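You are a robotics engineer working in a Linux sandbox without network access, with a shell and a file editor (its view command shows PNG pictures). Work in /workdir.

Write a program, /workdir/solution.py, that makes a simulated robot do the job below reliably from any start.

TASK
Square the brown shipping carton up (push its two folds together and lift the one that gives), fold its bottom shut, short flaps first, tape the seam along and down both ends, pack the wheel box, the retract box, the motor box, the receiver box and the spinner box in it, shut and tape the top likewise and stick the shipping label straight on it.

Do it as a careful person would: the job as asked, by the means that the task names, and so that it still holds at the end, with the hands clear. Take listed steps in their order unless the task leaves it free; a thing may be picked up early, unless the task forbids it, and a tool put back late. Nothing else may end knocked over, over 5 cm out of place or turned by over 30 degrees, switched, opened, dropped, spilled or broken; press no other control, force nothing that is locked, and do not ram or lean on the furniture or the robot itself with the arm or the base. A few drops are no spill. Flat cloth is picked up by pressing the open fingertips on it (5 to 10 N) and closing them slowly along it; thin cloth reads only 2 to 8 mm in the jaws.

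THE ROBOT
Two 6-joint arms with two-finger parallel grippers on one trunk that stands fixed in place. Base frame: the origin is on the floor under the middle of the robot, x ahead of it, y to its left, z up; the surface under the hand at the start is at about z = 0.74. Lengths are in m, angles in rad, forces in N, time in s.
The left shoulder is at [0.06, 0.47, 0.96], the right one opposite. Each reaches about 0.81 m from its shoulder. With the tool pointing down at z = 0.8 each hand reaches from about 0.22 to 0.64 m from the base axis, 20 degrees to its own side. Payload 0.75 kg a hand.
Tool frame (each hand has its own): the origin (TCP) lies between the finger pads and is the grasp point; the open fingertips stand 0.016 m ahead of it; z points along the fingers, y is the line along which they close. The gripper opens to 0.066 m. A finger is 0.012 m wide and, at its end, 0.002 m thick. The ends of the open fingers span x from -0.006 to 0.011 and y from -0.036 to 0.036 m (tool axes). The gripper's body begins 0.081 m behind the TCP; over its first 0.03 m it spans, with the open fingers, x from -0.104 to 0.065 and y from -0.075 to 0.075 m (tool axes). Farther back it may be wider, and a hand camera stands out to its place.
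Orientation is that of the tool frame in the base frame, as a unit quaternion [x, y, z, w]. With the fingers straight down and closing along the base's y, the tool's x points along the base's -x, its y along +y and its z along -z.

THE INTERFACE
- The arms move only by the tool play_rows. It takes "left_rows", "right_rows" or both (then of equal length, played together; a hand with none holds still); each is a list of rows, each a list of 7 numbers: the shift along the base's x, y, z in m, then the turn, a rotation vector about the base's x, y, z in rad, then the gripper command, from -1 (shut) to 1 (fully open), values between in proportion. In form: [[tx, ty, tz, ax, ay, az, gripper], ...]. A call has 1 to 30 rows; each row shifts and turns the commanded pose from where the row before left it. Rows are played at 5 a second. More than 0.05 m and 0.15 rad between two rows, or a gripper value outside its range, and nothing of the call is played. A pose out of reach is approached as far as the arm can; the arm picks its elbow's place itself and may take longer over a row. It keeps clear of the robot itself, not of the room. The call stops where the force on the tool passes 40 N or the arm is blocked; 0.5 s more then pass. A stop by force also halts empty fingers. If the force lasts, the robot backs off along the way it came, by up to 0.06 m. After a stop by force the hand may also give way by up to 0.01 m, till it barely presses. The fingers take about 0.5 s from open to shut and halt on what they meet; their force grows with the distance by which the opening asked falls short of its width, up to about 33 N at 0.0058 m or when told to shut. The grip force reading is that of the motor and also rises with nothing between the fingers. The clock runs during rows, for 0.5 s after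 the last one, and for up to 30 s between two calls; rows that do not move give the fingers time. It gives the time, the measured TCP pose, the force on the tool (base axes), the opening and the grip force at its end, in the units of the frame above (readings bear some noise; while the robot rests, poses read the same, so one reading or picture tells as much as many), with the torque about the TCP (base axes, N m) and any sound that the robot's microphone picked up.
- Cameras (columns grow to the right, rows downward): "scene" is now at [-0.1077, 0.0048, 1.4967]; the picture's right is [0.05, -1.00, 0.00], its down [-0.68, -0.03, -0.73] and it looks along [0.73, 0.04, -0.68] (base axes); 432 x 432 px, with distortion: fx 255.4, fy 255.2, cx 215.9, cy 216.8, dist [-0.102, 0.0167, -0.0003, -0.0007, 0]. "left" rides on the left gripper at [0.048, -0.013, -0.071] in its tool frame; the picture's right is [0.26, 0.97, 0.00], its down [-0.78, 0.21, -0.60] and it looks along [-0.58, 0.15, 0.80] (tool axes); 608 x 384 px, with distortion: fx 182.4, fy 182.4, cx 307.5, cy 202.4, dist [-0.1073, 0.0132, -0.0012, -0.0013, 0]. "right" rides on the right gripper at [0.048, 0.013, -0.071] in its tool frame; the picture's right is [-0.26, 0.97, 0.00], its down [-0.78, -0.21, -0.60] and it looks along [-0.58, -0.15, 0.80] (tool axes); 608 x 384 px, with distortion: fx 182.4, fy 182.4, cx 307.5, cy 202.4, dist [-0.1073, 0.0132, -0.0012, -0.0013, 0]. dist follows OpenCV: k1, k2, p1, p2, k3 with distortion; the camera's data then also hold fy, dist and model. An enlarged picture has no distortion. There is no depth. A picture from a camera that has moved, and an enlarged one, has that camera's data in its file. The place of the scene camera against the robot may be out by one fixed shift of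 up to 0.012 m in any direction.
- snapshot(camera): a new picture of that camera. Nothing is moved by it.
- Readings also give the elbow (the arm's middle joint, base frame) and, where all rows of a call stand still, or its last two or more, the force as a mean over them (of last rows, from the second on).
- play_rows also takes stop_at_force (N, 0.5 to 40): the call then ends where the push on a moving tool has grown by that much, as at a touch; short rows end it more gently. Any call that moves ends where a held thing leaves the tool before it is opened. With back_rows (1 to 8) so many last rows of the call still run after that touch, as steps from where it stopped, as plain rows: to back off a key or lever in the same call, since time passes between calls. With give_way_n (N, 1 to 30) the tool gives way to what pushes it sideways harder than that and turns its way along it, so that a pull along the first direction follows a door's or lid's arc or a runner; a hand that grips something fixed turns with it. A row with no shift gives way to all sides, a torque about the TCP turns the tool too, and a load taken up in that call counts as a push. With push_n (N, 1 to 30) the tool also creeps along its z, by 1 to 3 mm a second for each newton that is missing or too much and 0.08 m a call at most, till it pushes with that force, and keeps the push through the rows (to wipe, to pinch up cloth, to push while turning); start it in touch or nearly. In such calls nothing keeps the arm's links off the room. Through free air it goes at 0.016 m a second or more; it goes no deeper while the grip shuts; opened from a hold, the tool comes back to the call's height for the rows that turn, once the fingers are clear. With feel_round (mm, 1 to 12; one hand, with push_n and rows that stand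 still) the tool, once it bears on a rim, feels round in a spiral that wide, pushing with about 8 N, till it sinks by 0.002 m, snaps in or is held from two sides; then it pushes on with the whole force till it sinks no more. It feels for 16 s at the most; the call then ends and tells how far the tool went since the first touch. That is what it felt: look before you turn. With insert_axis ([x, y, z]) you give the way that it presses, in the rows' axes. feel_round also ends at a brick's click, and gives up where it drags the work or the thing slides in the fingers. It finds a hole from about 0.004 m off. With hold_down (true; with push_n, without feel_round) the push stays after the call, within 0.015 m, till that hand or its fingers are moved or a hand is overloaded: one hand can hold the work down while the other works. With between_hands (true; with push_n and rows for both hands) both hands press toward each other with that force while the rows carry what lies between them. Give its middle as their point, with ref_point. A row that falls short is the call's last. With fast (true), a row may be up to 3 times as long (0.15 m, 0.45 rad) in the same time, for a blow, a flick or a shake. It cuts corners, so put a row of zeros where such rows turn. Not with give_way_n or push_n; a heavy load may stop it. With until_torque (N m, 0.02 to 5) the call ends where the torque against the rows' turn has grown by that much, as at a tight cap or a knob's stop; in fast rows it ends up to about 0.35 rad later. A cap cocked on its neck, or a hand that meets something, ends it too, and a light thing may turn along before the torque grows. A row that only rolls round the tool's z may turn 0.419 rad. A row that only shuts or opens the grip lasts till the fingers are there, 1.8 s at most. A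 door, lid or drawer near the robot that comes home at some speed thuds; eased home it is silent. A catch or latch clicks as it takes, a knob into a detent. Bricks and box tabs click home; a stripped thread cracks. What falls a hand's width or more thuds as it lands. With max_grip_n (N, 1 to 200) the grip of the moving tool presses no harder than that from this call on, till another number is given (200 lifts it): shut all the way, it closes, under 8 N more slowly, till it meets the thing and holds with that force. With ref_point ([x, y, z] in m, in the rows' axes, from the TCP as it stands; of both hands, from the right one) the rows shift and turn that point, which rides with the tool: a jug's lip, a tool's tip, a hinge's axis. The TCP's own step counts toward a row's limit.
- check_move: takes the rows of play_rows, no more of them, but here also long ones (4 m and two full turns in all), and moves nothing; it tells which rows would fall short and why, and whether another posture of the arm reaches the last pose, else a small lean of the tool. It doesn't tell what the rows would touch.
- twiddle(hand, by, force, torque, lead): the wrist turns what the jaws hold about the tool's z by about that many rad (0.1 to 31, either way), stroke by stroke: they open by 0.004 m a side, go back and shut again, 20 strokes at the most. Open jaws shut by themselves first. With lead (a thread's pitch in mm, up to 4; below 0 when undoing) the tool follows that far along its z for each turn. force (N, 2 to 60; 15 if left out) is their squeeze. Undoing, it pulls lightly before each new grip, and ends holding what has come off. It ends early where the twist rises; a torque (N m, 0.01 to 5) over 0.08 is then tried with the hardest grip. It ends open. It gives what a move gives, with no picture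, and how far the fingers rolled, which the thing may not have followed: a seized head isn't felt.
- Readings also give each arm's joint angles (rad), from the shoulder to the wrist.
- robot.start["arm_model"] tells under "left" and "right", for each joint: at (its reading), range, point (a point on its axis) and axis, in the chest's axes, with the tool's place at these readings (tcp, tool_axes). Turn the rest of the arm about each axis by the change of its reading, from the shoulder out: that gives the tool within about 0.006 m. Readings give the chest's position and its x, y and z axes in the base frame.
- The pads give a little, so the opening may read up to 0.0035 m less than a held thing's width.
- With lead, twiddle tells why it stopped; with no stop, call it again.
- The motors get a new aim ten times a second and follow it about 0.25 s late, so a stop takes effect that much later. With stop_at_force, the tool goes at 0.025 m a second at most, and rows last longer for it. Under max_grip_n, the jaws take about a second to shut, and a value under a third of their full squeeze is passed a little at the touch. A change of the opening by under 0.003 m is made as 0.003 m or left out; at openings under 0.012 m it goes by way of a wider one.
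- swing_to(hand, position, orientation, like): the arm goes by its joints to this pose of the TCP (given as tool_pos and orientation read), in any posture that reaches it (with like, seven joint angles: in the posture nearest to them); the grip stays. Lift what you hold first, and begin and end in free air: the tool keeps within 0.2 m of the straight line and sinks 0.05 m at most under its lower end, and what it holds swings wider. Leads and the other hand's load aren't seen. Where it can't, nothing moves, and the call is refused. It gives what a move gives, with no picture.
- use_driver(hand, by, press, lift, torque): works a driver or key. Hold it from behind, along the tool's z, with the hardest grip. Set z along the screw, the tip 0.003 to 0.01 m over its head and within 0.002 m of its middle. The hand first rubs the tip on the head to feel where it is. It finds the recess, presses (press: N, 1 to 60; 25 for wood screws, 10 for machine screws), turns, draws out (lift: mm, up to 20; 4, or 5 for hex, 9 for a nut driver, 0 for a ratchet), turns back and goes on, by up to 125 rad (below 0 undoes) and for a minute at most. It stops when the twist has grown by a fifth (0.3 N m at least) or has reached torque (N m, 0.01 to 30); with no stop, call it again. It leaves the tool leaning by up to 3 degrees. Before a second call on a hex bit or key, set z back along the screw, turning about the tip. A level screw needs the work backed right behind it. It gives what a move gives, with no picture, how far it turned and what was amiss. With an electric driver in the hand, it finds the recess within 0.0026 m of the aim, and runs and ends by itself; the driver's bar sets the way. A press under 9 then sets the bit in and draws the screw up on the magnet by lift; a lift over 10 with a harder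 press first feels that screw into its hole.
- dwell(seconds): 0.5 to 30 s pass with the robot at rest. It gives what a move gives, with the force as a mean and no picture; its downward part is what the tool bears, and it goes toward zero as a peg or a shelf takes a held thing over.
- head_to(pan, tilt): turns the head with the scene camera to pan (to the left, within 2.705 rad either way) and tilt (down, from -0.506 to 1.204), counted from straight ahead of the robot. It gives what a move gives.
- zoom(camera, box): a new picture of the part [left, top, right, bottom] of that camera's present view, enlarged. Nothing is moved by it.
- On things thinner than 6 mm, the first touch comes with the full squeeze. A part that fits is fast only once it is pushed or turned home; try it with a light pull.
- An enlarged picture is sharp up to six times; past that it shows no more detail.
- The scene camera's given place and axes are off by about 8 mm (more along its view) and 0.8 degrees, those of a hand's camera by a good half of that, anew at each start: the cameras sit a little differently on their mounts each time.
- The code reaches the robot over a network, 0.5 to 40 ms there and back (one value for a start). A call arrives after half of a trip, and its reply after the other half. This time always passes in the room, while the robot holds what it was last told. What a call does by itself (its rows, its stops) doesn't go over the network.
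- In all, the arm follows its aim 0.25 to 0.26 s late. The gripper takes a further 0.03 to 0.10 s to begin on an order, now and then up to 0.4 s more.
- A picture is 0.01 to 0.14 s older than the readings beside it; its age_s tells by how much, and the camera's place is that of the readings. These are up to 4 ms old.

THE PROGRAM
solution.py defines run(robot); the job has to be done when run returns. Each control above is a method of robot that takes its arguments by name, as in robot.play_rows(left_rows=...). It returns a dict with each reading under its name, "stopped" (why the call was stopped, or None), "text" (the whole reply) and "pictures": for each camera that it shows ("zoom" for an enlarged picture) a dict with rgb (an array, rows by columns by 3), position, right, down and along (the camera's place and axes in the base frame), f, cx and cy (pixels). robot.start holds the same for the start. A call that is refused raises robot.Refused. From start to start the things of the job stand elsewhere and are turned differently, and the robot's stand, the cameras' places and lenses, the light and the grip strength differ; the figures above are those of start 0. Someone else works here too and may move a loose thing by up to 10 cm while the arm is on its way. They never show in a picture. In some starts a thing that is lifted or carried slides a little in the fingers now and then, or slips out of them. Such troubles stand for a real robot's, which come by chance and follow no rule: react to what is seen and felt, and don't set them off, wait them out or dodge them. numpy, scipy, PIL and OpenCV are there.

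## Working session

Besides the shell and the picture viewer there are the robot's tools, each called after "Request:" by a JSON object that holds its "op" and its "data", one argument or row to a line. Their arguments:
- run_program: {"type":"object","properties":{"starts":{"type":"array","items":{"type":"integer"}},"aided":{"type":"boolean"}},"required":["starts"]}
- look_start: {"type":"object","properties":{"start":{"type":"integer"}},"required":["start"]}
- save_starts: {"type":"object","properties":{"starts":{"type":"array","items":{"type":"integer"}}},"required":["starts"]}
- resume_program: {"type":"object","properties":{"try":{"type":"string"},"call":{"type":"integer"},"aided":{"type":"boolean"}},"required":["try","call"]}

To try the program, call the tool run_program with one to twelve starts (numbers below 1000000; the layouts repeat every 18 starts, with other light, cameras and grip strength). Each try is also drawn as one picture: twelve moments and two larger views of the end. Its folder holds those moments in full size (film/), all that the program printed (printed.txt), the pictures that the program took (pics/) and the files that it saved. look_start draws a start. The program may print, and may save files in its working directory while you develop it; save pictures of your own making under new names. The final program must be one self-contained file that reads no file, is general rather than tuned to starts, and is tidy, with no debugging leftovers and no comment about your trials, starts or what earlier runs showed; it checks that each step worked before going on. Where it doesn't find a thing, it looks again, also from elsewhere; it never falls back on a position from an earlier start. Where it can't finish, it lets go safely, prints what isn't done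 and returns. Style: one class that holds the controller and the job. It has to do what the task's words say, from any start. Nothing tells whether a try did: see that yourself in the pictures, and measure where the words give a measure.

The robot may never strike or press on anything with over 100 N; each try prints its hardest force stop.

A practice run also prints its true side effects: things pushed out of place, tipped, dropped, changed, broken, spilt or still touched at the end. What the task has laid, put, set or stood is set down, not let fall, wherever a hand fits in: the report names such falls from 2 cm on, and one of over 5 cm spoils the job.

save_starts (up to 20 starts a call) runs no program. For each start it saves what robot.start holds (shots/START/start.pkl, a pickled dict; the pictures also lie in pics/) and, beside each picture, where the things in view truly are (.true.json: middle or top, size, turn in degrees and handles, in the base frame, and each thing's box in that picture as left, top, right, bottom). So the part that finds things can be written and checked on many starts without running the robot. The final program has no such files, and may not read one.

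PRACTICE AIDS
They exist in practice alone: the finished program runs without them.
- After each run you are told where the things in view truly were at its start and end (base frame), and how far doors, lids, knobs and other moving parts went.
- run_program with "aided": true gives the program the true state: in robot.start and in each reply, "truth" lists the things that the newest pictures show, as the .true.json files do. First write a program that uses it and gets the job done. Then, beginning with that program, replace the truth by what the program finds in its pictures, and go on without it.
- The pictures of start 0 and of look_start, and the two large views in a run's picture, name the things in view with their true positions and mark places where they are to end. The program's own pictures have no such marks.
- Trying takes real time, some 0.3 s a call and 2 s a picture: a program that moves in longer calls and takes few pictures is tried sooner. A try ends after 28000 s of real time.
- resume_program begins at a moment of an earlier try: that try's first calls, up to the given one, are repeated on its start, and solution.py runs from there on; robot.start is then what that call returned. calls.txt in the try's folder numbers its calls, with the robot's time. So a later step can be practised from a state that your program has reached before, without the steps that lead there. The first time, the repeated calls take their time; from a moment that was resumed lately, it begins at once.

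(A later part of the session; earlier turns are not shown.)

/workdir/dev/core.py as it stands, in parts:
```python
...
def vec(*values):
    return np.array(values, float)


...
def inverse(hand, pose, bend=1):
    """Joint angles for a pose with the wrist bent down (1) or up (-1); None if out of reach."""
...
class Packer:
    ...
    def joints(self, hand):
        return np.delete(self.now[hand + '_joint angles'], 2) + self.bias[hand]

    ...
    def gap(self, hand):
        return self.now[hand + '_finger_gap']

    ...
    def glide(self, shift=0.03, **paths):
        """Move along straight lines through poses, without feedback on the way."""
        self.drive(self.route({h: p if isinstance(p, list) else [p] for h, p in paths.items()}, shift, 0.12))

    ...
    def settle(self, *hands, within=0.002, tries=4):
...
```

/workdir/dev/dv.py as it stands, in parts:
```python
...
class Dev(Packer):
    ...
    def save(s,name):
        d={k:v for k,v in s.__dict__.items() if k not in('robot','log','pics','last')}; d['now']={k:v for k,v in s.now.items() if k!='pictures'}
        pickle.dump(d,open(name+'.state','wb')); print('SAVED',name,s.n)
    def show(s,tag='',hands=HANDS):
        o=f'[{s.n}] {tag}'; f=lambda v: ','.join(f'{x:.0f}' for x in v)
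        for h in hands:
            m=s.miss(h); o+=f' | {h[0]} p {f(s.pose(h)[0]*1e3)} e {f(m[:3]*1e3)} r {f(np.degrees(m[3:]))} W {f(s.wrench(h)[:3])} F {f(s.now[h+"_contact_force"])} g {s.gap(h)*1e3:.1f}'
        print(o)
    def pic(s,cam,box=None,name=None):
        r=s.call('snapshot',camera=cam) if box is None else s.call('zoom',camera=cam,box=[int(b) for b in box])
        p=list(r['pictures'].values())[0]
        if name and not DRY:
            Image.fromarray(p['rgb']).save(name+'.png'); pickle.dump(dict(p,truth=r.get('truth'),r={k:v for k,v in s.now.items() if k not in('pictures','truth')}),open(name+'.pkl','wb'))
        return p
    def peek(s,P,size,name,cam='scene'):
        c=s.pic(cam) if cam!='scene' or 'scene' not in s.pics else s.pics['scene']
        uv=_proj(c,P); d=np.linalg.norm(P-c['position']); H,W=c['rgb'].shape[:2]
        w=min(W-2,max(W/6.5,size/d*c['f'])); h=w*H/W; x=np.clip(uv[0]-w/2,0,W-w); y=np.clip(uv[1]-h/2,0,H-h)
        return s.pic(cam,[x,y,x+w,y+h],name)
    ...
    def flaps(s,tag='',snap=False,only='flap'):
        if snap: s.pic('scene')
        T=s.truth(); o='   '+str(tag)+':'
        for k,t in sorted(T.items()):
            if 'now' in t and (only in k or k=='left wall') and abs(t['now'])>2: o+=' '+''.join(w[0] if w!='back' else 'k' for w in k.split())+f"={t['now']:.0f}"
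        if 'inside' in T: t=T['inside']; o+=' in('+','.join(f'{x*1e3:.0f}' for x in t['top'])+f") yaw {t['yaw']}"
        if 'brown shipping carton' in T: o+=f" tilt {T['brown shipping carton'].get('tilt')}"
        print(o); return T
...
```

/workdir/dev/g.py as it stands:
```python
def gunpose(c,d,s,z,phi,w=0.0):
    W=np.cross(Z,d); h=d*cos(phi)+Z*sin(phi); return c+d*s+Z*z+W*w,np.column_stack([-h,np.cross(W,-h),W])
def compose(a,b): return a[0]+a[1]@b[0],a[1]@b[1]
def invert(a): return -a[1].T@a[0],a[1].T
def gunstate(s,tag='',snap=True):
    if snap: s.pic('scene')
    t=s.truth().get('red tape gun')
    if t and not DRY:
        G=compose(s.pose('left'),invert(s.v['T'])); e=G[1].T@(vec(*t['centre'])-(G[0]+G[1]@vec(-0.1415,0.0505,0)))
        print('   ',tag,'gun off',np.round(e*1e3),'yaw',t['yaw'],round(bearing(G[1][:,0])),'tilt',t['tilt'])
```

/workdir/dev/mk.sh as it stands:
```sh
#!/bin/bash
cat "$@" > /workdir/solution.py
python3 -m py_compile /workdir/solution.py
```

View /workdir/view/a.png

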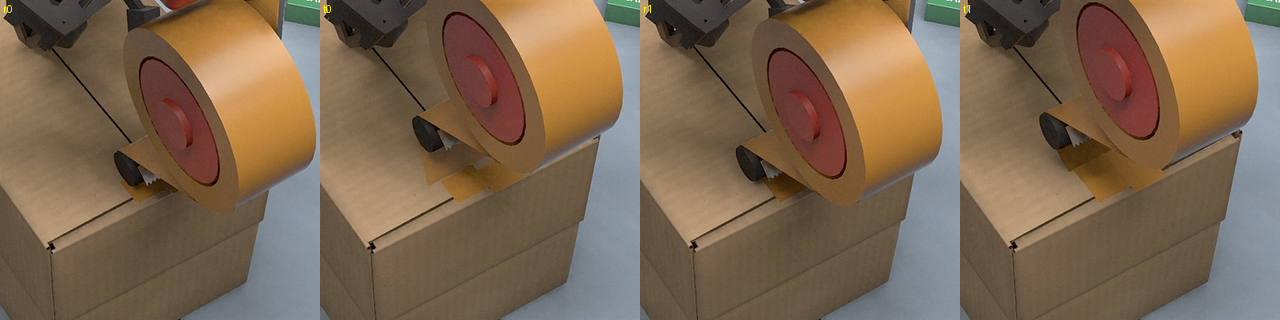

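```bash
cd /workdir/dev; cat > f7.py <<'E'
def main(robot,S):
    s=Dev(robot,'030_start5/pre_tape'); S.append(s); c,d=vec(0.389,0.041,0),s.v['d']; s.v['c']=c; W=np.cross(Z,d); top=0.9307; T=s.v['T']; s.pic('scene')
    gp=lambda *a,**k: compose(gunpose(c,d,*a,**k),T)
    def waist():
        q=inverse('left',s.aim['left']); return round((q[0]+s.bias['left'][0]-s.joints('left')[0])*1e3)
    for phi in (115,130):
        s.glide(left=gp(-0.15,top-0.06,phi)); s.settle('left'); tr=s.trim['left'].copy(); print('phi',phi,waist())
        for x in np.arange(-0.13,-0.02,0.015):
            s.glide(0.015,left=gp(x,top-0.06,phi)); s.show(f'{x:.3f} w{waist()}',['left']); gunstate(s,snap=False); s.flaps()
            if 'rip' in s.last['text']: s.save('stuck'); s.peek(c-d*0.13+Z*0.9,0.25,'t1'); return
            if s.gap('left')>0.034: break
        s.glide(left=gp(-0.15,top-0.06,phi))
E
cd ..; dev/mk.sh dev/core.py dev/dv.py dev/g.py dev/f7.py; python3 dev/dry.py 030_start5/pre_tape
```

```text
dry ok 246
```

```bash
cd /workdir; ls dev; wc -l dev/*.py; cat dev/core.py
```

```text
base.py
calib.pkl
calib.py
calib2.py
core.py
dry.py
dv.py
e1.py
e10.py
e11.py
e12.py
e13.py
e14.py
e15.py
e16.py
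e17.py
e2.py
e3.py
e4.py
e5.py
e6.py
e7.py
e8.py
e9.py
f1.py
f2.py
f3.py
f4.py
f5.py
f6.py
f7.py
g.py
kin.py
last.sh
lay.py
mk.sh
mont.py
rect.py
srch.py
st.py
sysid.py
sysid2.py
sysid3.py
sysid4.py
  243 dev/base.py
   55 dev/calib.py
   57 dev/calib2.py
  283 dev/core.py
   43 dev/dry.py
   61 dev/dv.py
   25 dev/e1.py
   28 dev/e10.py
   21 dev/e11.py
   21 dev/e12.py
    7 dev/e13.py
   19 dev/e14.py
   22 dev/e15.py
   22 dev/e16.py
   13 dev/e17.py
   17 dev/e2.py
   26 dev/e3.py
   21 dev/e4.py
   18 dev/e5.py
   20 dev/e6.py
   24 dev/e7.py
   34 dev/e8.py
   12 dev/e9.py
   23 dev/f1.py
   12 dev/f2.py
   15 dev/f3.py
   14 dev/f4.py
   19 dev/f5.py
    8 dev/f6.py
   12 dev/f7.py
   10 dev/g.py
   16 dev/kin.py
   24 dev/lay.py
   18 dev/mont.py
   14 dev/rect.py
   37 dev/srch.py
   23 dev/st.py
   16 dev/sysid.py
   10 dev/sysid2.py
   21 dev/sysid3.py
   13 dev/sysid4.py
 1397 total
import cv2
import numpy as np
from scipy.ndimage import map_coordinates
from scipy.optimize import least_squares
from scipy.spatial.transform import Rotation

HANDS = ('left', 'right')
SIDE = {'left': 1, 'right': -1}
X, Y, Z = np.eye(3)
TABLE = 0.74

# Arm: joint limits, stiffness (N m/rad) and the lag that friction causes (rad).
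LOW = np.array([-3.054, -1.815, 0.035, -3.054, -1.833, -3.054])
HIGH = np.array([3.054, 1.222, 3.107, 3.054, 2.199, 3.054])
STIFFNESS = np.array([50.0, 250.0, 240.0, 70.0, 40.0, 10.0])
FRICTION = np.array([0.002, 0.012, 0.006, 0.004, 0.005, 0.004])
MAX_TRIM = np.array([0.16, 0.07, 0.05, 0.08, 0.12, 0.25])
TIP = 0.016


class Trouble(Exception):
    """A step did not work out."""


def vec(*values):
    return np.array(values, float)


def unit(v):
    return v / np.linalg.norm(v)


def sin(degrees):
    return np.sin(np.radians(degrees))


def cos(degrees):
    return np.cos(np.radians(degrees))


def heading(degrees):
    return vec(cos(degrees), sin(degrees), 0)


def bearing(v):
    return np.degrees(np.arctan2(v[1], v[0]))


def wrap(degrees, period=360):
    return (degrees + period / 2) % period - period / 2


def spin(rotvec):
    return cv2.Rodrigues(np.asarray(rotvec, float))[0]


def turn(axis, degrees):
    return spin(axis * np.radians(degrees))


def rotvec_of(R):
    return Rotation.from_matrix(R).as_rotvec()


def frame(z, x=None, y=None):
    """Tool axes with the fingers along z, and x or y as near to the given way as can be."""
    z = unit(z)
    x = np.cross(y, z) if x is None else x
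    x = unit(x - z * (x @ z))
    return np.column_stack([x, np.cross(z, x), z])


def leaning(lean, x=None, y=None):
    """Tool axes with the fingers down, the wrist leaning the way of `lean` by its length in degrees."""
    angle = np.linalg.norm(lean)
    return frame(-Z * cos(angle) - lean * sin(angle) / max(angle, 1e-9), x, y)


def tip_at(point, R, x=0.0, y=0.0):
    """The pose that puts this place of the fingertips on the point."""
    return point - R @ vec(x, y, TIP), R


def shoulder(hand):
    return vec(0.06, 0.47 * SIDE[hand], 0.96)


def forward(hand, q):
    s = -SIDE[hand]
    R = spin(Z * s * q[0]) @ spin(Y * q[1])
    p = shoulder(hand) + R @ vec(0.0596, 0, 0.3)
    R = R @ spin(Y * q[2])
    p = p + R[:, 2] * 0.3
    R = R @ spin(Z * s * q[3]) @ spin(Y * q[4]) @ spin(Z * s * q[5])
    return p + R[:, 2] * 0.2, R


def inverse(hand, pose, bend=1):
    """Joint angles for a pose with the wrist bent down (1) or up (-1); None if out of reach."""
    p, R = pose
    s, upper, kink = -SIDE[hand], np.hypot(0.0596, 0.3), np.arctan2(0.0596, 0.3)
    w = p - R[:, 2] * 0.2 - shoulder(hand)
    d = np.linalg.norm(w)
    if not 0.05 < d < upper + 0.2995:
        return None
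    q0 = np.arctan2(w[1], w[0])
    q1 = np.arctan2(np.hypot(w[0], w[1]), w[2]) - np.arccos((upper**2 + d * d - 0.09) / (2 * upper * d)) - kink
    q2 = np.pi - np.arccos((upper**2 + 0.09 - d * d) / (0.6 * upper)) + kink
    M = (spin(Z * q0) @ spin(Y * (q1 + q2))).T @ R
    q = vec(s * q0, q1, q2, s * np.arctan2(bend * M[1, 2], bend * M[0, 2]),
            bend * np.arccos(np.clip(M[2, 2], -1, 1)), s * np.arctan2(bend * M[2, 1], -bend * M[2, 0]))
    return q if np.all(q > LOW + 0.02) and np.all(q < HIGH - 0.02) else None


def offset(a, b):
    """Shift and turn from pose a to pose b."""
    return np.r_[b[0] - a[0], rotvec_of(b[1] @ a[1].T)]


def jacobian(hand, q):
    here = forward(hand, q)
    return np.column_stack([offset(here, forward(hand, q + d)) for d in np.eye(6) * 1e-4]) * 1e4


def between(a, b, t):
    d = offset(a, b) * t
    return a[0] + d[:3], spin(d[3:]) @ a[1]


def steps(a, b, shift, angle):
    d = offset(a, b)
    return max(1, int(np.ceil(max(np.linalg.norm(d[:3]) / shift, np.linalg.norm(d[3:]) / angle))))


def shifted(pose, shift):
    return pose[0] + shift, pose[1]


class Packer:
    def __init__(self, robot):
        self.robot = robot
        self.now = robot.start
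        self.bias = {h: np.zeros(6) for h in HANDS}  # true joint angles less their readings
        self.trim = {h: np.zeros(6) for h in HANDS}  # lead of the aim that carries the load
        self.lead = {h: np.zeros(6) for h in HANDS}  # lead of the aim that overcomes friction
        self.aim = {h: self.reading(h) for h in HANDS}  # what the motors were last told
        self.goal = {h: self.joints(h) for h in HANDS}  # where the joints are meant to be
        self.jaws = {h: 1.0 for h in HANDS}

    # Arms

    def call(self, name, **arguments):
        reply = getattr(self.robot, name)(**arguments)
        if 'left_tool_pos' in reply:
            self.now = reply
        return reply

    def reading(self, hand):
        return np.array(self.now[hand + '_tool_pos']), Rotation.from_quat(self.now[hand + '_orientation']).as_matrix()

    def joints(self, hand):
        return np.delete(self.now[hand + '_joint angles'], 2) + self.bias[hand]

    def pose(self, hand):
        return forward(hand, self.joints(hand))

    def target(self, hand):
        return forward(hand, self.goal[hand])

    def gap(self, hand):
        return self.now[hand + '_finger_gap']

    def solve(self, hand, pose, bend=None):
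        q = inverse(hand, pose, np.sign(self.goal[hand][4]) if bend is None else bend)
        if q is None:
            raise Trouble(f'the {hand} hand cannot reach {pose[0].round(3)}')
        return q

    def drive(self, paths):
        """Play lists of joint angles, one per hand, with the leads for load and friction added."""
        count = max(map(len, paths.values()))
        rows = {h: [] for h in paths}
        last = {h: self.joints(h) for h in paths}
        for i in range(count):
            aims = {}
            for h, path in paths.items():
                q = self.goal[h] = path[min(i, len(path) - 1)]
                way = q - last[h]
                self.lead[h] = np.where(np.abs(way) > 0.002, FRICTION * np.sign(way), self.lead[h] * (i > 0))
                last[h] = q
                aims[h] = forward(h, np.clip(q - self.bias[h] + self.trim[h] + self.lead[h], LOW, HIGH))
            parts = max(steps(self.aim[h], aims[h], 0.049, 0.147) for h in paths)
            for h in paths:
                rows[h] += [[*map(float, offset(self.aim[h], aims[h]) / parts), float(self.jaws[h])]] * parts
                self.aim[h] = aims[h]
        for i in range(0, len(rows[h]), 30):
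            reply = self.call('play_rows', **{h + '_rows': rows[h][i:i + 30] for h in paths})
            if reply['stopped'] or 'out of reach' in reply['text']:
                for h in paths:
                    self.aim[h], self.goal[h] = self.reading(h), self.joints(h)
                    self.relax(h)
                raise Trouble(f'a move was cut short ({reply["stopped"]})')

    def route(self, paths, shift, angle):
        """Joint angles along straight lines through lists of poses, in step for both hands."""
        here = {h: self.target(h) for h in paths}
        out = {h: [] for h in paths}
        for i in range(max(map(len, paths.values()))):
            there = {h: path[min(i, len(path) - 1)] for h, path in paths.items()}
            count = max(steps(here[h], there[h], shift, angle) for h in paths)
            for h in paths:
                out[h] += [self.solve(h, between(here[h], there[h], (k + 1) / count)) for k in range(count)]
            here = there
        return out

    def glide(self, shift=0.03, **paths):
        """Move along straight lines through poses, without feedback on the way."""
        self.drive(self.route({h: p if isinstance(p, list) else [p] for h, p in paths.items()}, shift, 0.12))

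    def travel(self, **poses):
        """Move through free air, joint by joint."""
        paths = {}
        for h, pose in poses.items():
            q0, q1 = self.goal[h], self.solve(h, pose, 1)
            marks = [forward(h, q0 + (q1 - q0) * t) for t in np.linspace(0, 1, 11)]
            count = max(steps(a, b, 0.004, 0.013) for a, b in zip(marks, marks[1:]))
            paths[h] = [q0 + (q1 - q0) * (k + 1) / count for k in range(count)]
        self.drive(paths)

    def learn_load(self, hand):
        """Take over as load whatever part of the joints' lag friction cannot explain."""
        q = inverse(hand, self.aim[hand], np.sign(self.goal[hand][4]))
        if q is not None:
            lag = q + self.bias[hand] - self.joints(hand)
            self.trim[hand] = np.clip(np.clip(self.trim[hand], lag - FRICTION, lag + FRICTION), -MAX_TRIM, MAX_TRIM)

    def wrench(self, hand):
        """The force that the hand puts on its load."""
        lag = jacobian(hand, self.goal[hand])[:3].T / (STIFFNESS * FRICTION)[:, None]
        return np.linalg.lstsq(lag, self.trim[hand] / FRICTION, rcond=None)[0]

    def bear(self, hand, force):
        """Set the push along the given force's line to that force."""
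        way = unit(force)
        missing = force - way * (self.wrench(hand)[:3] @ way)
        self.trim[hand] = self.trim[hand] + jacobian(hand, self.goal[hand])[:3].T @ missing / STIFFNESS

    def relax(self, *hands):
        for h in hands:
            self.trim[h] = np.zeros(6)

    def creep(self, shift=0.012, push={}, **paths):
        """Move through poses in short steps, making up for the load; `push` gives forces to keep up."""
        route = self.route({h: p if isinstance(p, list) else [p] for h, p in paths.items()}, shift, shift * 10)
        for qs in zip(*route.values()):
            for h in route:
                self.learn_load(h)
                if h in push:
                    self.bear(h, push[h])
            self.drive({h: [q] for h, q in zip(route, qs)})

    def miss(self, hand):
        return offset(self.target(hand), self.pose(hand))

    def settle(self, *hands, within=0.002, tries=4):
        for _ in range(tries):
            late = [h for h in hands if np.linalg.norm(self.miss(h) * vec(1, 1, 1, 0.1, 0.1, 0.1)) > within]
            if not late:
                return
            for h in late:
                self.learn_load(h)
            self.drive({h: [self.goal[h]] for h in late})

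    def grip(self, rows=3, **jaws):
        self.jaws.update(jaws)
        self.call('play_rows', **{h + '_rows': [[0.0] * 6 + [float(g)]] * rows for h, g in jaws.items()})

    def swing(self, hand, pose, bend):
        """Go to a pose with the wrist bent the other way."""
        q = self.goal[hand] = self.solve(hand, pose, bend)
        p, R = self.aim[hand] = forward(hand, q - self.bias[hand])
        self.call('swing_to', hand=hand, position=p.tolist(), orientation=Rotation.from_matrix(R).as_quat().tolist(),
                  like=np.insert(q - self.bias[hand], 2, 0).tolist())
```

```bash
cd /workdir; cat dev/dv.py dev/g.py dev/f7.py dev/last.sh dev/mk.sh
```

```text
import os, pickle, traceback
from PIL import Image
np.set_printoptions(precision=4, suppress=True, linewidth=200)
DRY='dry' in os.getcwd()
def variant(): return int(os.getcwd().split('start')[-1].split('_')[0].split('/')[0])//18
OFF={'left':vec(-7,14,-22,-3,35,25)/1e3,'right':vec(-21,3,-13,50,32,-77)/1e3}
def _proj(c,P):
    P=np.asarray(P,float)-c['position']; x=P@c['right']/(P@c['along']); y=P@c['down']/(P@c['along'])
    k1,k2=c['dist'][:2]; r=x*x+y*y; f=1+k1*r+k2*r*r
    return np.stack([c['cx']+c['f']*x*f,c['cy']+c['f']*y*f],-1)
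class Dev(Packer):
    def __init__(s,robot,state=None,n=0):
        s.n=n; s.log=[]; s.v={}; s.last=robot.start; s.pics=dict(robot.start.get('pictures',{}))
        Packer.__init__(s,robot)
        if state:
            d=pickle.load(open('/workdir/runs/'+state+'.state','rb')); now=s.now; s.__dict__.update(d); s.now=s.now if DRY else now
    def usebias(s):
        s.bias=dict(OFF); s.goal={h:s.joints(h) for h in HANDS}
    def call(s,name,**k):
        r=Packer.call(s,name,**k); s.n+=1; s.last=r; s.pics.update(r.get('pictures',{}))
        if name=='play_rows': s.log.append((dict(s.aim),dict(s.goal),{k:v for k,v in r.items() if k not in('pictures','text','truth')}))
        ex=[l for l in r['text'].split('\n') if not l.startswith(('stops so far','clock','left_','right_','chest','head pan','left joints allow','right joints allow')) and 'times; it has' not in l and l.strip() not in ('','taken')]
        if ex: print(f'  <{s.n} {name}>',' / '.join(ex)[:300])
        return r
    def save(s,name):
        d={k:v for k,v in s.__dict__.items() if k not in('robot','log','pics','last')}; d['now']={k:v for k,v in s.now.items() if k!='pictures'}
        pickle.dump(d,open(name+'.state','wb')); print('SAVED',name,s.n)
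    def show(s,tag='',hands=HANDS):
        o=f'[{s.n}] {tag}'; f=lambda v: ','.join(f'{x:.0f}' for x in v)
        for h in hands:
            m=s.miss(h); o+=f' | {h[0]} p {f(s.pose(h)[0]*1e3)} e {f(m[:3]*1e3)} r {f(np.degrees(m[3:]))} W {f(s.wrench(h)[:3])} F {f(s.now[h+"_contact_force"])} g {s.gap(h)*1e3:.1f}'
        print(o)
    def pic(s,cam,box=None,name=None):
        r=s.call('snapshot',camera=cam) if box is None else s.call('zoom',camera=cam,box=[int(b) for b in box])
        p=list(r['pictures'].values())[0]
        if name and not DRY:
            Image.fromarray(p['rgb']).save(name+'.png'); pickle.dump(dict(p,truth=r.get('truth'),r={k:v for k,v in s.now.items() if k not in('pictures','truth')}),open(name+'.pkl','wb'))
        return p
    def peek(s,P,size,name,cam='scene'):
        c=s.pic(cam) if cam!='scene' or 'scene' not in s.pics else s.pics['scene']
        uv=_proj(c,P); d=np.linalg.norm(P-c['position']); H,W=c['rgb'].shape[:2]
        w=min(W-2,max(W/6.5,size/d*c['f'])); h=w*H/W; x=np.clip(uv[0]-w/2,0,W-w); y=np.clip(uv[1]-h/2,0,H-h)
        return s.pic(cam,[x,y,x+w,y+h],name)
    def truth(s): return {t['name'].replace('brown shipping carton ',''):t for t in s.last.get('truth',[]) or []}
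    def flaps(s,tag='',snap=False,only='flap'):
        if snap: s.pic('scene')
        T=s.truth(); o='   '+str(tag)+':'
        for k,t in sorted(T.items()):
            if 'now' in t and (only in k or k=='left wall') and abs(t['now'])>2: o+=' '+''.join(w[0] if w!='back' else 'k' for w in k.split())+f"={t['now']:.0f}"
        if 'inside' in T: t=T['inside']; o+=' in('+','.join(f'{x*1e3:.0f}' for x in t['top'])+f") yaw {t['yaw']}"
        if 'brown shipping carton' in T: o+=f" tilt {T['brown shipping carton'].get('tilt')}"
        print(o); return T
    def thing(s,name,tag=''):
        t=s.truth().get(name); print('   ',tag,name,{k:v for k,v in t.items() if k in('centre','top','yaw','tilt')} if t else None); return t
def run(robot):
    S=[]
    try: main(robot,S)
    except Exception: print(('DRY ' if DRY else '')+traceback.format_exc()[-900:])
    if S and not DRY: pickle.dump(S[0].log,open('log2.pkl','wb'))
    print(' '*3000)
def gunpose(c,d,s,z,phi,w=0.0):
    W=np.cross(Z,d); h=d*cos(phi)+Z*sin(phi); return c+d*s+Z*z+W*w,np.column_stack([-h,np.cross(W,-h),W])
def compose(a,b): return a[0]+a[1]@b[0],a[1]@b[1]
def invert(a): return -a[1].T@a[0],a[1].T
def gunstate(s,tag='',snap=True):
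    if snap: s.pic('scene')
    t=s.truth().get('red tape gun')
    if t and not DRY:
        G=compose(s.pose('left'),invert(s.v['T'])); e=G[1].T@(vec(*t['centre'])-(G[0]+G[1]@vec(-0.1415,0.0505,0)))
        print('   ',tag,'gun off',np.round(e*1e3),'yaw',t['yaw'],round(bearing(G[1][:,0])),'tilt',t['tilt'])
def main(robot,S):
    s=Dev(robot,'030_start5/pre_tape'); S.append(s); c,d=vec(0.389,0.041,0),s.v['d']; s.v['c']=c; W=np.cross(Z,d); top=0.9307; T=s.v['T']; s.pic('scene')
    gp=lambda *a,**k: compose(gunpose(c,d,*a,**k),T)
    def waist():
        q=inverse('left',s.aim['left']); return round((q[0]+s.bias['left'][0]-s.joints('left')[0])*1e3)
    for phi in (115,130):
        s.glide(left=gp(-0.15,top-0.06,phi)); s.settle('left'); tr=s.trim['left'].copy(); print('phi',phi,waist())
        for x in np.arange(-0.13,-0.02,0.015):
            s.glide(0.015,left=gp(x,top-0.06,phi)); s.show(f'{x:.3f} w{waist()}',['left']); gunstate(s,snap=False); s.flaps()
            if 'rip' in s.last['text']: s.save('stuck'); s.peek(c-d*0.13+Z*0.9,0.25,'t1'); return
            if s.gap('left')>0.034: break
        s.glide(left=gp(-0.15,top-0.06,phi))
#!/bin/bash
# usage: last.sh [cols width pics...]  prints all tries of the last call
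n=$(ls /workdir/runs | tail -1 | cut -d_ -f1)
for d in $(ls -d /workdir/runs/${n}_* | sort -V); do echo "== $d"; grep -v '^ *$' $d/printed.txt | cut -c1-200; done
true
#!/bin/bash
cat "$@" > /workdir/solution.py
python3 -m py_compile /workdir/solution.py
```

Request:
{"op": "resume_program", "data": {
  "try": "030_start5",
  "call": 217,
  "aided": true
}}

```text
start 5: the program ran to its end; ended at 286 s after 7 calls; force stops 0; side effects: spares carton back bottom is still touched; spares carton front bottom is still touched; tape gun is still touched; picture: runs/032_start5/film.png
truly, at the start (base frame, m): wheel box middle [0.549, -0.226, 0.755], turned 5.0 degrees; brown shipping carton inside top [0.39, 0.105, 0.828], turned -90.0 degrees; retract box middle [0.455, -0.412, 0.756], turned -5.0 degrees; motor box middle [0.296, -0.28, 0.76], turned 18.0 degrees; receiver box middle [0.636, -0.187, 0.752], turned 76.0 degrees; spinner box middle [0.356, -0.363, 0.761], turned -173.0 degrees; shipping label middle [0.52, 0.465, 0.815], turned -90.0 degrees; brown shipping carton left wall middle [0.435, 0.14, 0.749], turned to 2.0 degrees (shut 90.0, open 0.0); brown shipping carton left bottom flap middle [0.345, 0.14, 0.749], turned to 0.0 degrees (shut 90.0, open 0.0); brown shipping carton front bottom flap middle [0.341, 0.105, 0.742], turned to 0.0 degrees (shut 90.0, open 0.0); brown shipping carton left top flap middle [0.525, 0.14, 0.749], turned to 0.0 degrees (shut 90.0, open 0.0); red tape gun middle [0.454, 0.33, 0.769], turned 0.0 degrees; brown shipping carton back bottom flap middle [0.341, -0.065, 0.752], turned to 0.0 degrees (shut 90.0, open 0.0); brown shipping carton back wall middle [0.435, -0.065, 0.752], turned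 to 178.0 degrees (shut 90.0, open 0.0); brown shipping carton back top flap middle [0.529, -0.065, 0.752], turned to 0.0 degrees (shut 90.0, open 0.0); label feeder middle [0.546, 0.465, 0.777], turned -90.0 degrees
truly, at the end (base frame, m): brown shipping carton middle [0.34, 0.113, 0.876], turned -146.0 degrees; wheel box middle [0.549, -0.226, 0.755], turned 5.0 degrees; brown shipping carton inside top [0.389, 0.041, 0.921], turned -146.0 degrees; retract box middle [0.455, -0.412, 0.756], turned -5.0 degrees; motor box middle [0.296, -0.28, 0.76], turned 18.0 degrees; receiver box middle [0.636, -0.187, 0.752], turned 76.0 degrees; spinner box middle [0.356, -0.363, 0.761], turned -173.0 degrees; shipping label middle [0.52, 0.465, 0.815], turned -90.0 degrees; brown shipping carton front bottom flap middle [0.365, 0.077, 0.927], turned to 90.3 degrees (shut 90.0, open 0.0); brown shipping carton back bottom flap middle [0.409, 0.002, 0.927], turned to 90.3 degrees (shut 90.0, open 0.0); red tape gun middle [0.188, -0.092, 0.979], turned 26.0 degrees; brown shipping carton back wall middle [0.434, -0.034, 0.876], turned to 91.9 degrees (shut 90.0, open 0.0); brown shipping carton right bottom flap middle [0.323, -0.006, 0.923], turned to 90.5 degrees (shut 90.0, open 0.0); brown shipping carton right wall middle [0.287, -0.029, 0.876], turned to 88.1 degrees (shut 90.0, open 0.0); brown shipping carton front top flap middle [0.34, 0.113, 0.783], turned to -0.7 degrees (shut 90.0, open 0.0); carton leaflet middle [0.824, 0.01, 0.873], turned -90.0 degrees
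truly, parts that move: brown shipping carton left wall turns from 90 (shut) to 0 (open) degrees: 2 at the start, 2 to 2 on the way, 2 at the end; brown shipping carton left bottom flap turns from 90 (shut) to 0 (open) degrees: 0 at the start, 0 to 0 on the way, 0 at the end; brown shipping carton front bottom flap turns from 90 (shut) to 0 (open) degrees: 0 at the start, 0 to 90.3 on the way, 90.3 at the end; brown shipping carton left top flap turns from 90 (shut) to 0 (open) degrees: 0 at the start, 0 to 0 on the way, 0 at the end; brown shipping carton back bottom flap turns from 90 (shut) to 0 (open) degrees: 0 at the start, 0 to 90.3 on the way, 90.3 at the end; brown shipping carton back wall turns from 90 (shut) to 0 (open) degrees: 178 at the start, 91.9 to 178 on the way, 91.9 at the end; brown shipping carton back top flap turns from 90 (shut) to 0 (open) degrees: 0 at the start, 0 to 0 on the way, 0 at the end; brown shipping carton right bottom flap turns from 90 (shut) to 0 (open) degrees: 90.5 at the start, 90.5 to 90.5 on the way, 90.5 at the end
```

```bash
cd /workdir; dev/last.sh; ls runs/032_start5 runs/032_start5/pics
```

```text
== /workdir/runs/032_start5
phi 115 2
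[223] -0.130 w-16 | l p 179,-103,1046 e -9,-2,4 r -1,0,-0 W -1,3,10 F -2,-18,-2 g 21.8
     gun off [ 4. -3. -1.] yaw 26.0 33 tilt 93
   : kbf=90 fbf=90 rbf=90 in(389,41,921) yaw -146.0 tilt 90
SAVED stuck 223
runs/032_start5:
calls.txt
film
film.png
log2.pkl
pics
printed.txt
solution.py
stuck.state
t1.pkl
t1.png

runs/032_start5/pics:
263_scene.json
263_scene.png
264_scene.json
264_scene.png
270_zoom.json
270_zoom.png
```

View /workdir/runs/032_start5/t1.png

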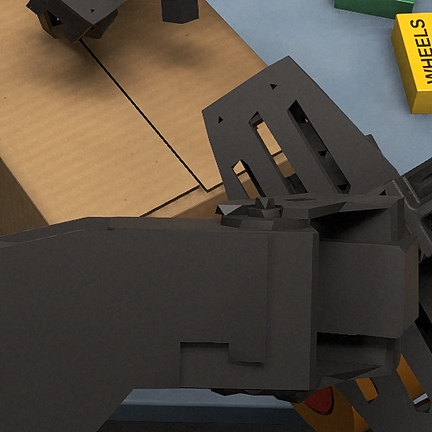

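```bash
cd /workdir; cat dev/f5.py dev/f6.py; cat runs/030_start5/printed.txt | grep -v '^ *$' | cut -c1-220; cat runs/031_start5/printed.txt | grep -v '^ *$' | cut -c1-220; tail -8 runs/032_start5/calls.txt
```

```text
def main(robot,S):
    s=Dev(robot,'027_start5/up'); S.append(s); c,d=s.v['c'],s.v['d']; W=np.cross(Z,d); top=0.9307
    Rg=turn(Z,-9.4)@turn(Y,11); G=(vec(0.451,0.3435,0.837)+Rg@vec(0.1415,-0.0505,0),Rg); T=compose(invert(G),s.pose('left'))
    s.v['T']=T=compose(invert((vec(0,0,0),np.eye(3))),T); piv=vec(-0.19,0.0335,-0.016); Q=turn(Y,-4); T=s.v['T']=(piv+Q.T@(T[0]-piv)+vec(-0.003,0,-0.004),Q.T@T[1]); T=s.v['T']=(piv+Q@(Q@(T[0]-piv)),Q@Q@T[1]) if 0 else T
    gp=lambda *a,**k: compose(gunpose(c,d,*a,**k),T)
    a=30; l=-d*cos(a)-W*sin(a); hold=lambda z: tip_at(c+d*0.033+Z*z,leaning(l*30,x=l),0.011)
    s.travel(right=hold(top+0.07)); s.settle('right'); r=(0.085-0.035*cos(a))/sin(51)
    for al in (51,58,66,74,82,90):
        half=(0.085-r*sin(al))/cos(a); s.jaws['right']=min(1,(2*half-0.004)/0.033-1); s.creep(0.02,right=hold(top+r*cos(al)+0.001)); s.flaps(al)
    s.creep(push={'right':-Z*10},right=[hold(top)]*2); s.show('hold',['right']); s.flaps('held',True)
    s.glide(left=shifted(s.target('left'),Z*0.17)); s.travel(left=gp(-0.18,top+0.0,80,0.17))
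    s.glide(left=[gp(-0.18,top-0.0,92,0.0),gp(-0.16,top-0.055,115)]); s.settle('left'); s.show('pre'); gunstate(s,'pre'); s.save('pre_tape')
    for x in (-0.136,-0.128,-0.12,-0.112):
        s.creep(0.005,left=gp(x,top-0.055,115)); s.show(x,['left']); gunstate(s); s.flaps()
    s.peek(c-d*0.13+Z*0.9,0.25,'t1')
    for z in (-0.04,-0.02):
        s.creep(0.005,left=gp(-0.112,top+z,115)); s.show(z,['left']); gunstate(s); s.flaps()
    s.peek(c-d*0.13+Z*0.9,0.25,'t2'); s.save('t2')
    s.relax('left'); s.glide(0.01,left=gp(-0.17,top,95)); s.show('away',['left']); gunstate(s); s.flaps(); s.peek(c-d*0.13+Z*0.9,0.25,'t3')
def main(robot,S):
    s=Dev(robot,'030_start5/pre_tape'); S.append(s); c,d=vec(0.389,0.041,0),s.v['d']; s.v['c']=c; W=np.cross(Z,d); top=0.9307; T=s.v['T']; s.pic('scene')
    gp=lambda *a,**k: compose(gunpose(c,d,*a,**k),T)
    s.glide(left=[gp(-0.17,top+0.035,95),gp(-0.112,top+0.03,88)]); s.settle('left'); s.show('above',['left']); gunstate(s); s.save('above'); tr=s.trim['left'].copy()
    for i,dz in enumerate((0.006,0.014,0.024)):
        s.glide(0.01,left=gp(-0.112,top+0.012-dz,88)); s.show(('down',dz),['left']); gunstate(s)
        s.glide(0.01,left=gp(-0.09,top+0.012-dz,88)); s.show('run',['left']); gunstate(s); s.peek(c-d*0.11+Z*0.93,0.2,f'r{i}')
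        s.glide(0.01,left=gp(-0.09,top+0.04,88)); s.show('lift',['left']); gunstate(s); s.peek(c-d*0.11+Z*0.93,0.2,f't{i}'); s.glide(0.01,left=gp(-0.112,top+0.03,88))
   51: kbf=51 fbf=51 lbf=91 lw=88 rbf=92 tilt 90
   58: kbf=54 fbf=54 lbf=91 lw=88 rbf=92 tilt 90
   66: kbf=64 fbf=62 lbf=91 lw=88 rbf=92 tilt 90
   74: kbf=71 fbf=71 lbf=90 lw=88 rbf=90 tilt 90
   82: kbf=76 fbf=76 lbf=90 lw=88 rbf=90 tilt 90
   90: kbf=81 fbf=81 lbf=90 lw=88 rbf=90 tilt 90
[209] hold | r p 419,62,946 e 0,-4,-4 r -1,0,0 W 0,0,-10 F 2,2,12 g 31.0
   held: kbf=90 fbf=90 lbf=90 lw=88 rbf=90 in(389,41,921) yaw -146.0 tilt 90
[216] pre | l p 165,-112,1046 e -1,1,-1 r 0,-0,0 W -1,3,10 F -0,-9,-6 g 21.8 | r p 419,62,945 e -0,-4,-5 r -1,0,0 W 0,0,-10 F 0,1,11 g 31.0
    pre gun off [ 3. -3. -1.] yaw 29.0 35 tilt 92
SAVED pre_tape 217
[222] -0.136 | l p 179,-101,1048 e -6,-2,1 r -1,0,-0 W 1,0,8 F -2,-18,-2 g 21.8
     gun off [ 3. -2. -0.] yaw 26.0 33 tilt 93
   : kbf=90 fbf=90 lbf=90 lw=88 rbf=90 in(389,41,921) yaw -146.0 tilt 90
[225] -0.128 | l p 187,-96,1048 e -4,-1,1 r -1,1,0 W 2,1,8 F -4,-15,-3 g 22.1
     gun off [ 3. -0. -1.] yaw 25.0 33 tilt 93
   : kbf=90 fbf=90 lbf=90 lw=88 rbf=90 in(389,41,921) yaw -146.0 tilt 90
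[228] -0.12 | l p 194,-92,1049 e -4,-2,2 r -1,0,-0 W 3,2,12 F -5,-18,-1 g 23.0
     gun off [ 3.  4. -0.] yaw 23.0 33 tilt 93
   : kbf=90 fbf=90 lbf=90 lw=88 rbf=90 in(389,41,921) yaw -146.0 tilt 90
[231] -0.112 | l p 195,-89,1048 e -10,-3,1 r -1,1,-1 W 4,2,12 F -7,-17,-2 g 23.2
     gun off [ 4.  5. -1.] yaw 24.0 33 tilt 93
   : kbf=90 fbf=90 lbf=90 lw=88 rbf=90 in(389,41,921) yaw -146.0 tilt 90
[236] -0.04 | l p 210,-84,1064 e 5,2,2 r 0,0,1 W 5,5,14 F -7,-4,-9 g 27.2
     gun off [ 0. 13.  2.] yaw 46.0 35 tilt 91
   : kbf=90 fbf=90 lbf=90 lw=88 rbf=90 in(389,41,921) yaw -146.0 tilt 90
[242] -0.02 | l p 207,-85,1085 e 2,1,3 r 1,-1,-0 W 2,6,15 F -3,10,-9 g 27.2
     gun off [ 1. 11.  2.] yaw 46.0 34 tilt 91
   : kbf=90 fbf=90 lbf=90 lw=88 rbf=90 in(390,41,921) yaw -146.0 tilt 90
SAVED t2 244
[245] away | l p 212,-87,1105 e 1,-5,-26 r 3,0,-0 W 0,0,0 F 1,-4,-8 g 21.8
     gun off [ 8. -0.  3.] yaw 31.0 55 tilt 90
   : kbf=90 fbf=90 lbf=90 lw=88 rbf=90 in(390,41,921) yaw -146.0 tilt 90
[222] above | l p 279,-41,1165 e 1,-1,-1 r 0,0,0 W -2,5,10 F -2,5,-5 g 21.8
     gun off [ 3. -2. -1.] yaw -100.0 -150 tilt 92
SAVED above 223
  <224 play_rows> heard: rip
[224] ('down', 0.006) | l p 277,-42,1149 e -1,-2,7 r -1,-0,-0 W -2,5,10 F 4,-11,7 g 21.8
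     gun off [ 3. -3.  1.] yaw -94.0 -126 tilt 93
[226] run | l p 285,-35,1150 e -11,-7,8 r -1,-0,-1 W -2,5,10 F 1,-11,6 g 21.8
     gun off [ 4. -2.  0.] yaw -99.0 -126 tilt 93
  <229 play_rows> the right forearm leant on something, up to 5 N
[229] lift | l p 296,-29,1170 e -1,-1,-6 r 1,0,0 W -2,5,10 F -6,13,-13 g 21.8
     gun off [ 3. -3. -0.] yaw -115.0 -175 tilt 91
  <232 play_rows> the right forearm leant on something, up to 12 N
[233] ('down', 0.014) | l p 277,-42,1148 e -1,-2,14 r -2,-1,-0 W -2,5,10 F 3,-10,8 g 22.0
     gun off [ 3. -3.  4.] yaw -143.0 -109 tilt 90
  <235 play_rows> heard: rip
[235] run | l p 292,-33,1148 e -4,-5,14 r -2,-1,-0 W -2,5,10 F 1,-10,9 g 21.8
     gun off [ 3. -3.  5.] yaw -150.0 -109 tilt 90
[238] lift | l p 297,-30,1176 e 1,-2,0 r 0,-0,0 W -2,5,10 F -5,10,-12 g 21.8
     gun off [ 3. -3.  4.] yaw 154.0 -148 tilt 88
  <241 play_rows> the right forearm leant on something, up to 7 N
  <242 play_rows> heard: rip
[242] ('down', 0.024) | l p 277,-41,1148 e -1,-0,24 r -3,-1,-1 W -2,5,10 F -1,-2,7 g 22.0
     gun off [ 2. -3.  7.] yaw 175.0 -93 tilt 89
  <244 play_rows> left hand out of reach, approached as far as the arm can: row 1 (row 1: the arm would meet the other arm; short by 0.011 m and 0.017 rad)
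Traceback (most recent call last):
  File "solution.py", line 341, in run
    try: main(robot,S)
         ~~~~^^^^^^^^^
  File "solution.py", line 361, in main
    s.glide(0.01,left=gp(-0.09,top+0.012-dz,88)); s.show('run',['left']); gunstate(s); s.peek(c-d*0.11+Z*0.93,0.2,f'r{i}')
    ~~~~~~~^^^^^^^^^^^^^^^^^^^^^^^^^^^^^^^^^^^^^
  File "solution.py", line 218, in glide
    self.drive(self.route({h: p if isinstance(p, list) else [p] for h, p in paths.items()}, shift, 0.12))
    ~~~~~~~~~~^^^^^^^^^^^^^^^^^^^^^^^^^^^^^^^^^^^^^^^^^^^^^^^^^^^^^^^^^^^^^^^^^^^^^^^^^^^^^^^^^^^^^^^^^^^
  File "solution.py", line 202, in drive
    raise Trouble(f'a move was cut short ({reply["stopped"]})')
<run_path>.Trouble: a move was cut short (None)
217 282.3 s snapshot
218 282.3 s snapshot
219 283.1 s play_rows
220 283.9 s play_rows
221 284.6 s play_rows
222 285.3 s play_rows
223 286.2 s play_rows
224 286.2 s zoom
```

```bash
cd /workdir; sed -i "s/if 'rip' in s.last\['text'\]/if 'heard: rip' in s.last['text']/" dev/f7.py; dev/mk.sh dev/core.py dev/dv.py dev/g.py dev/f7.py; grep -c "heard: rip" solution.py
```

```text
1
```

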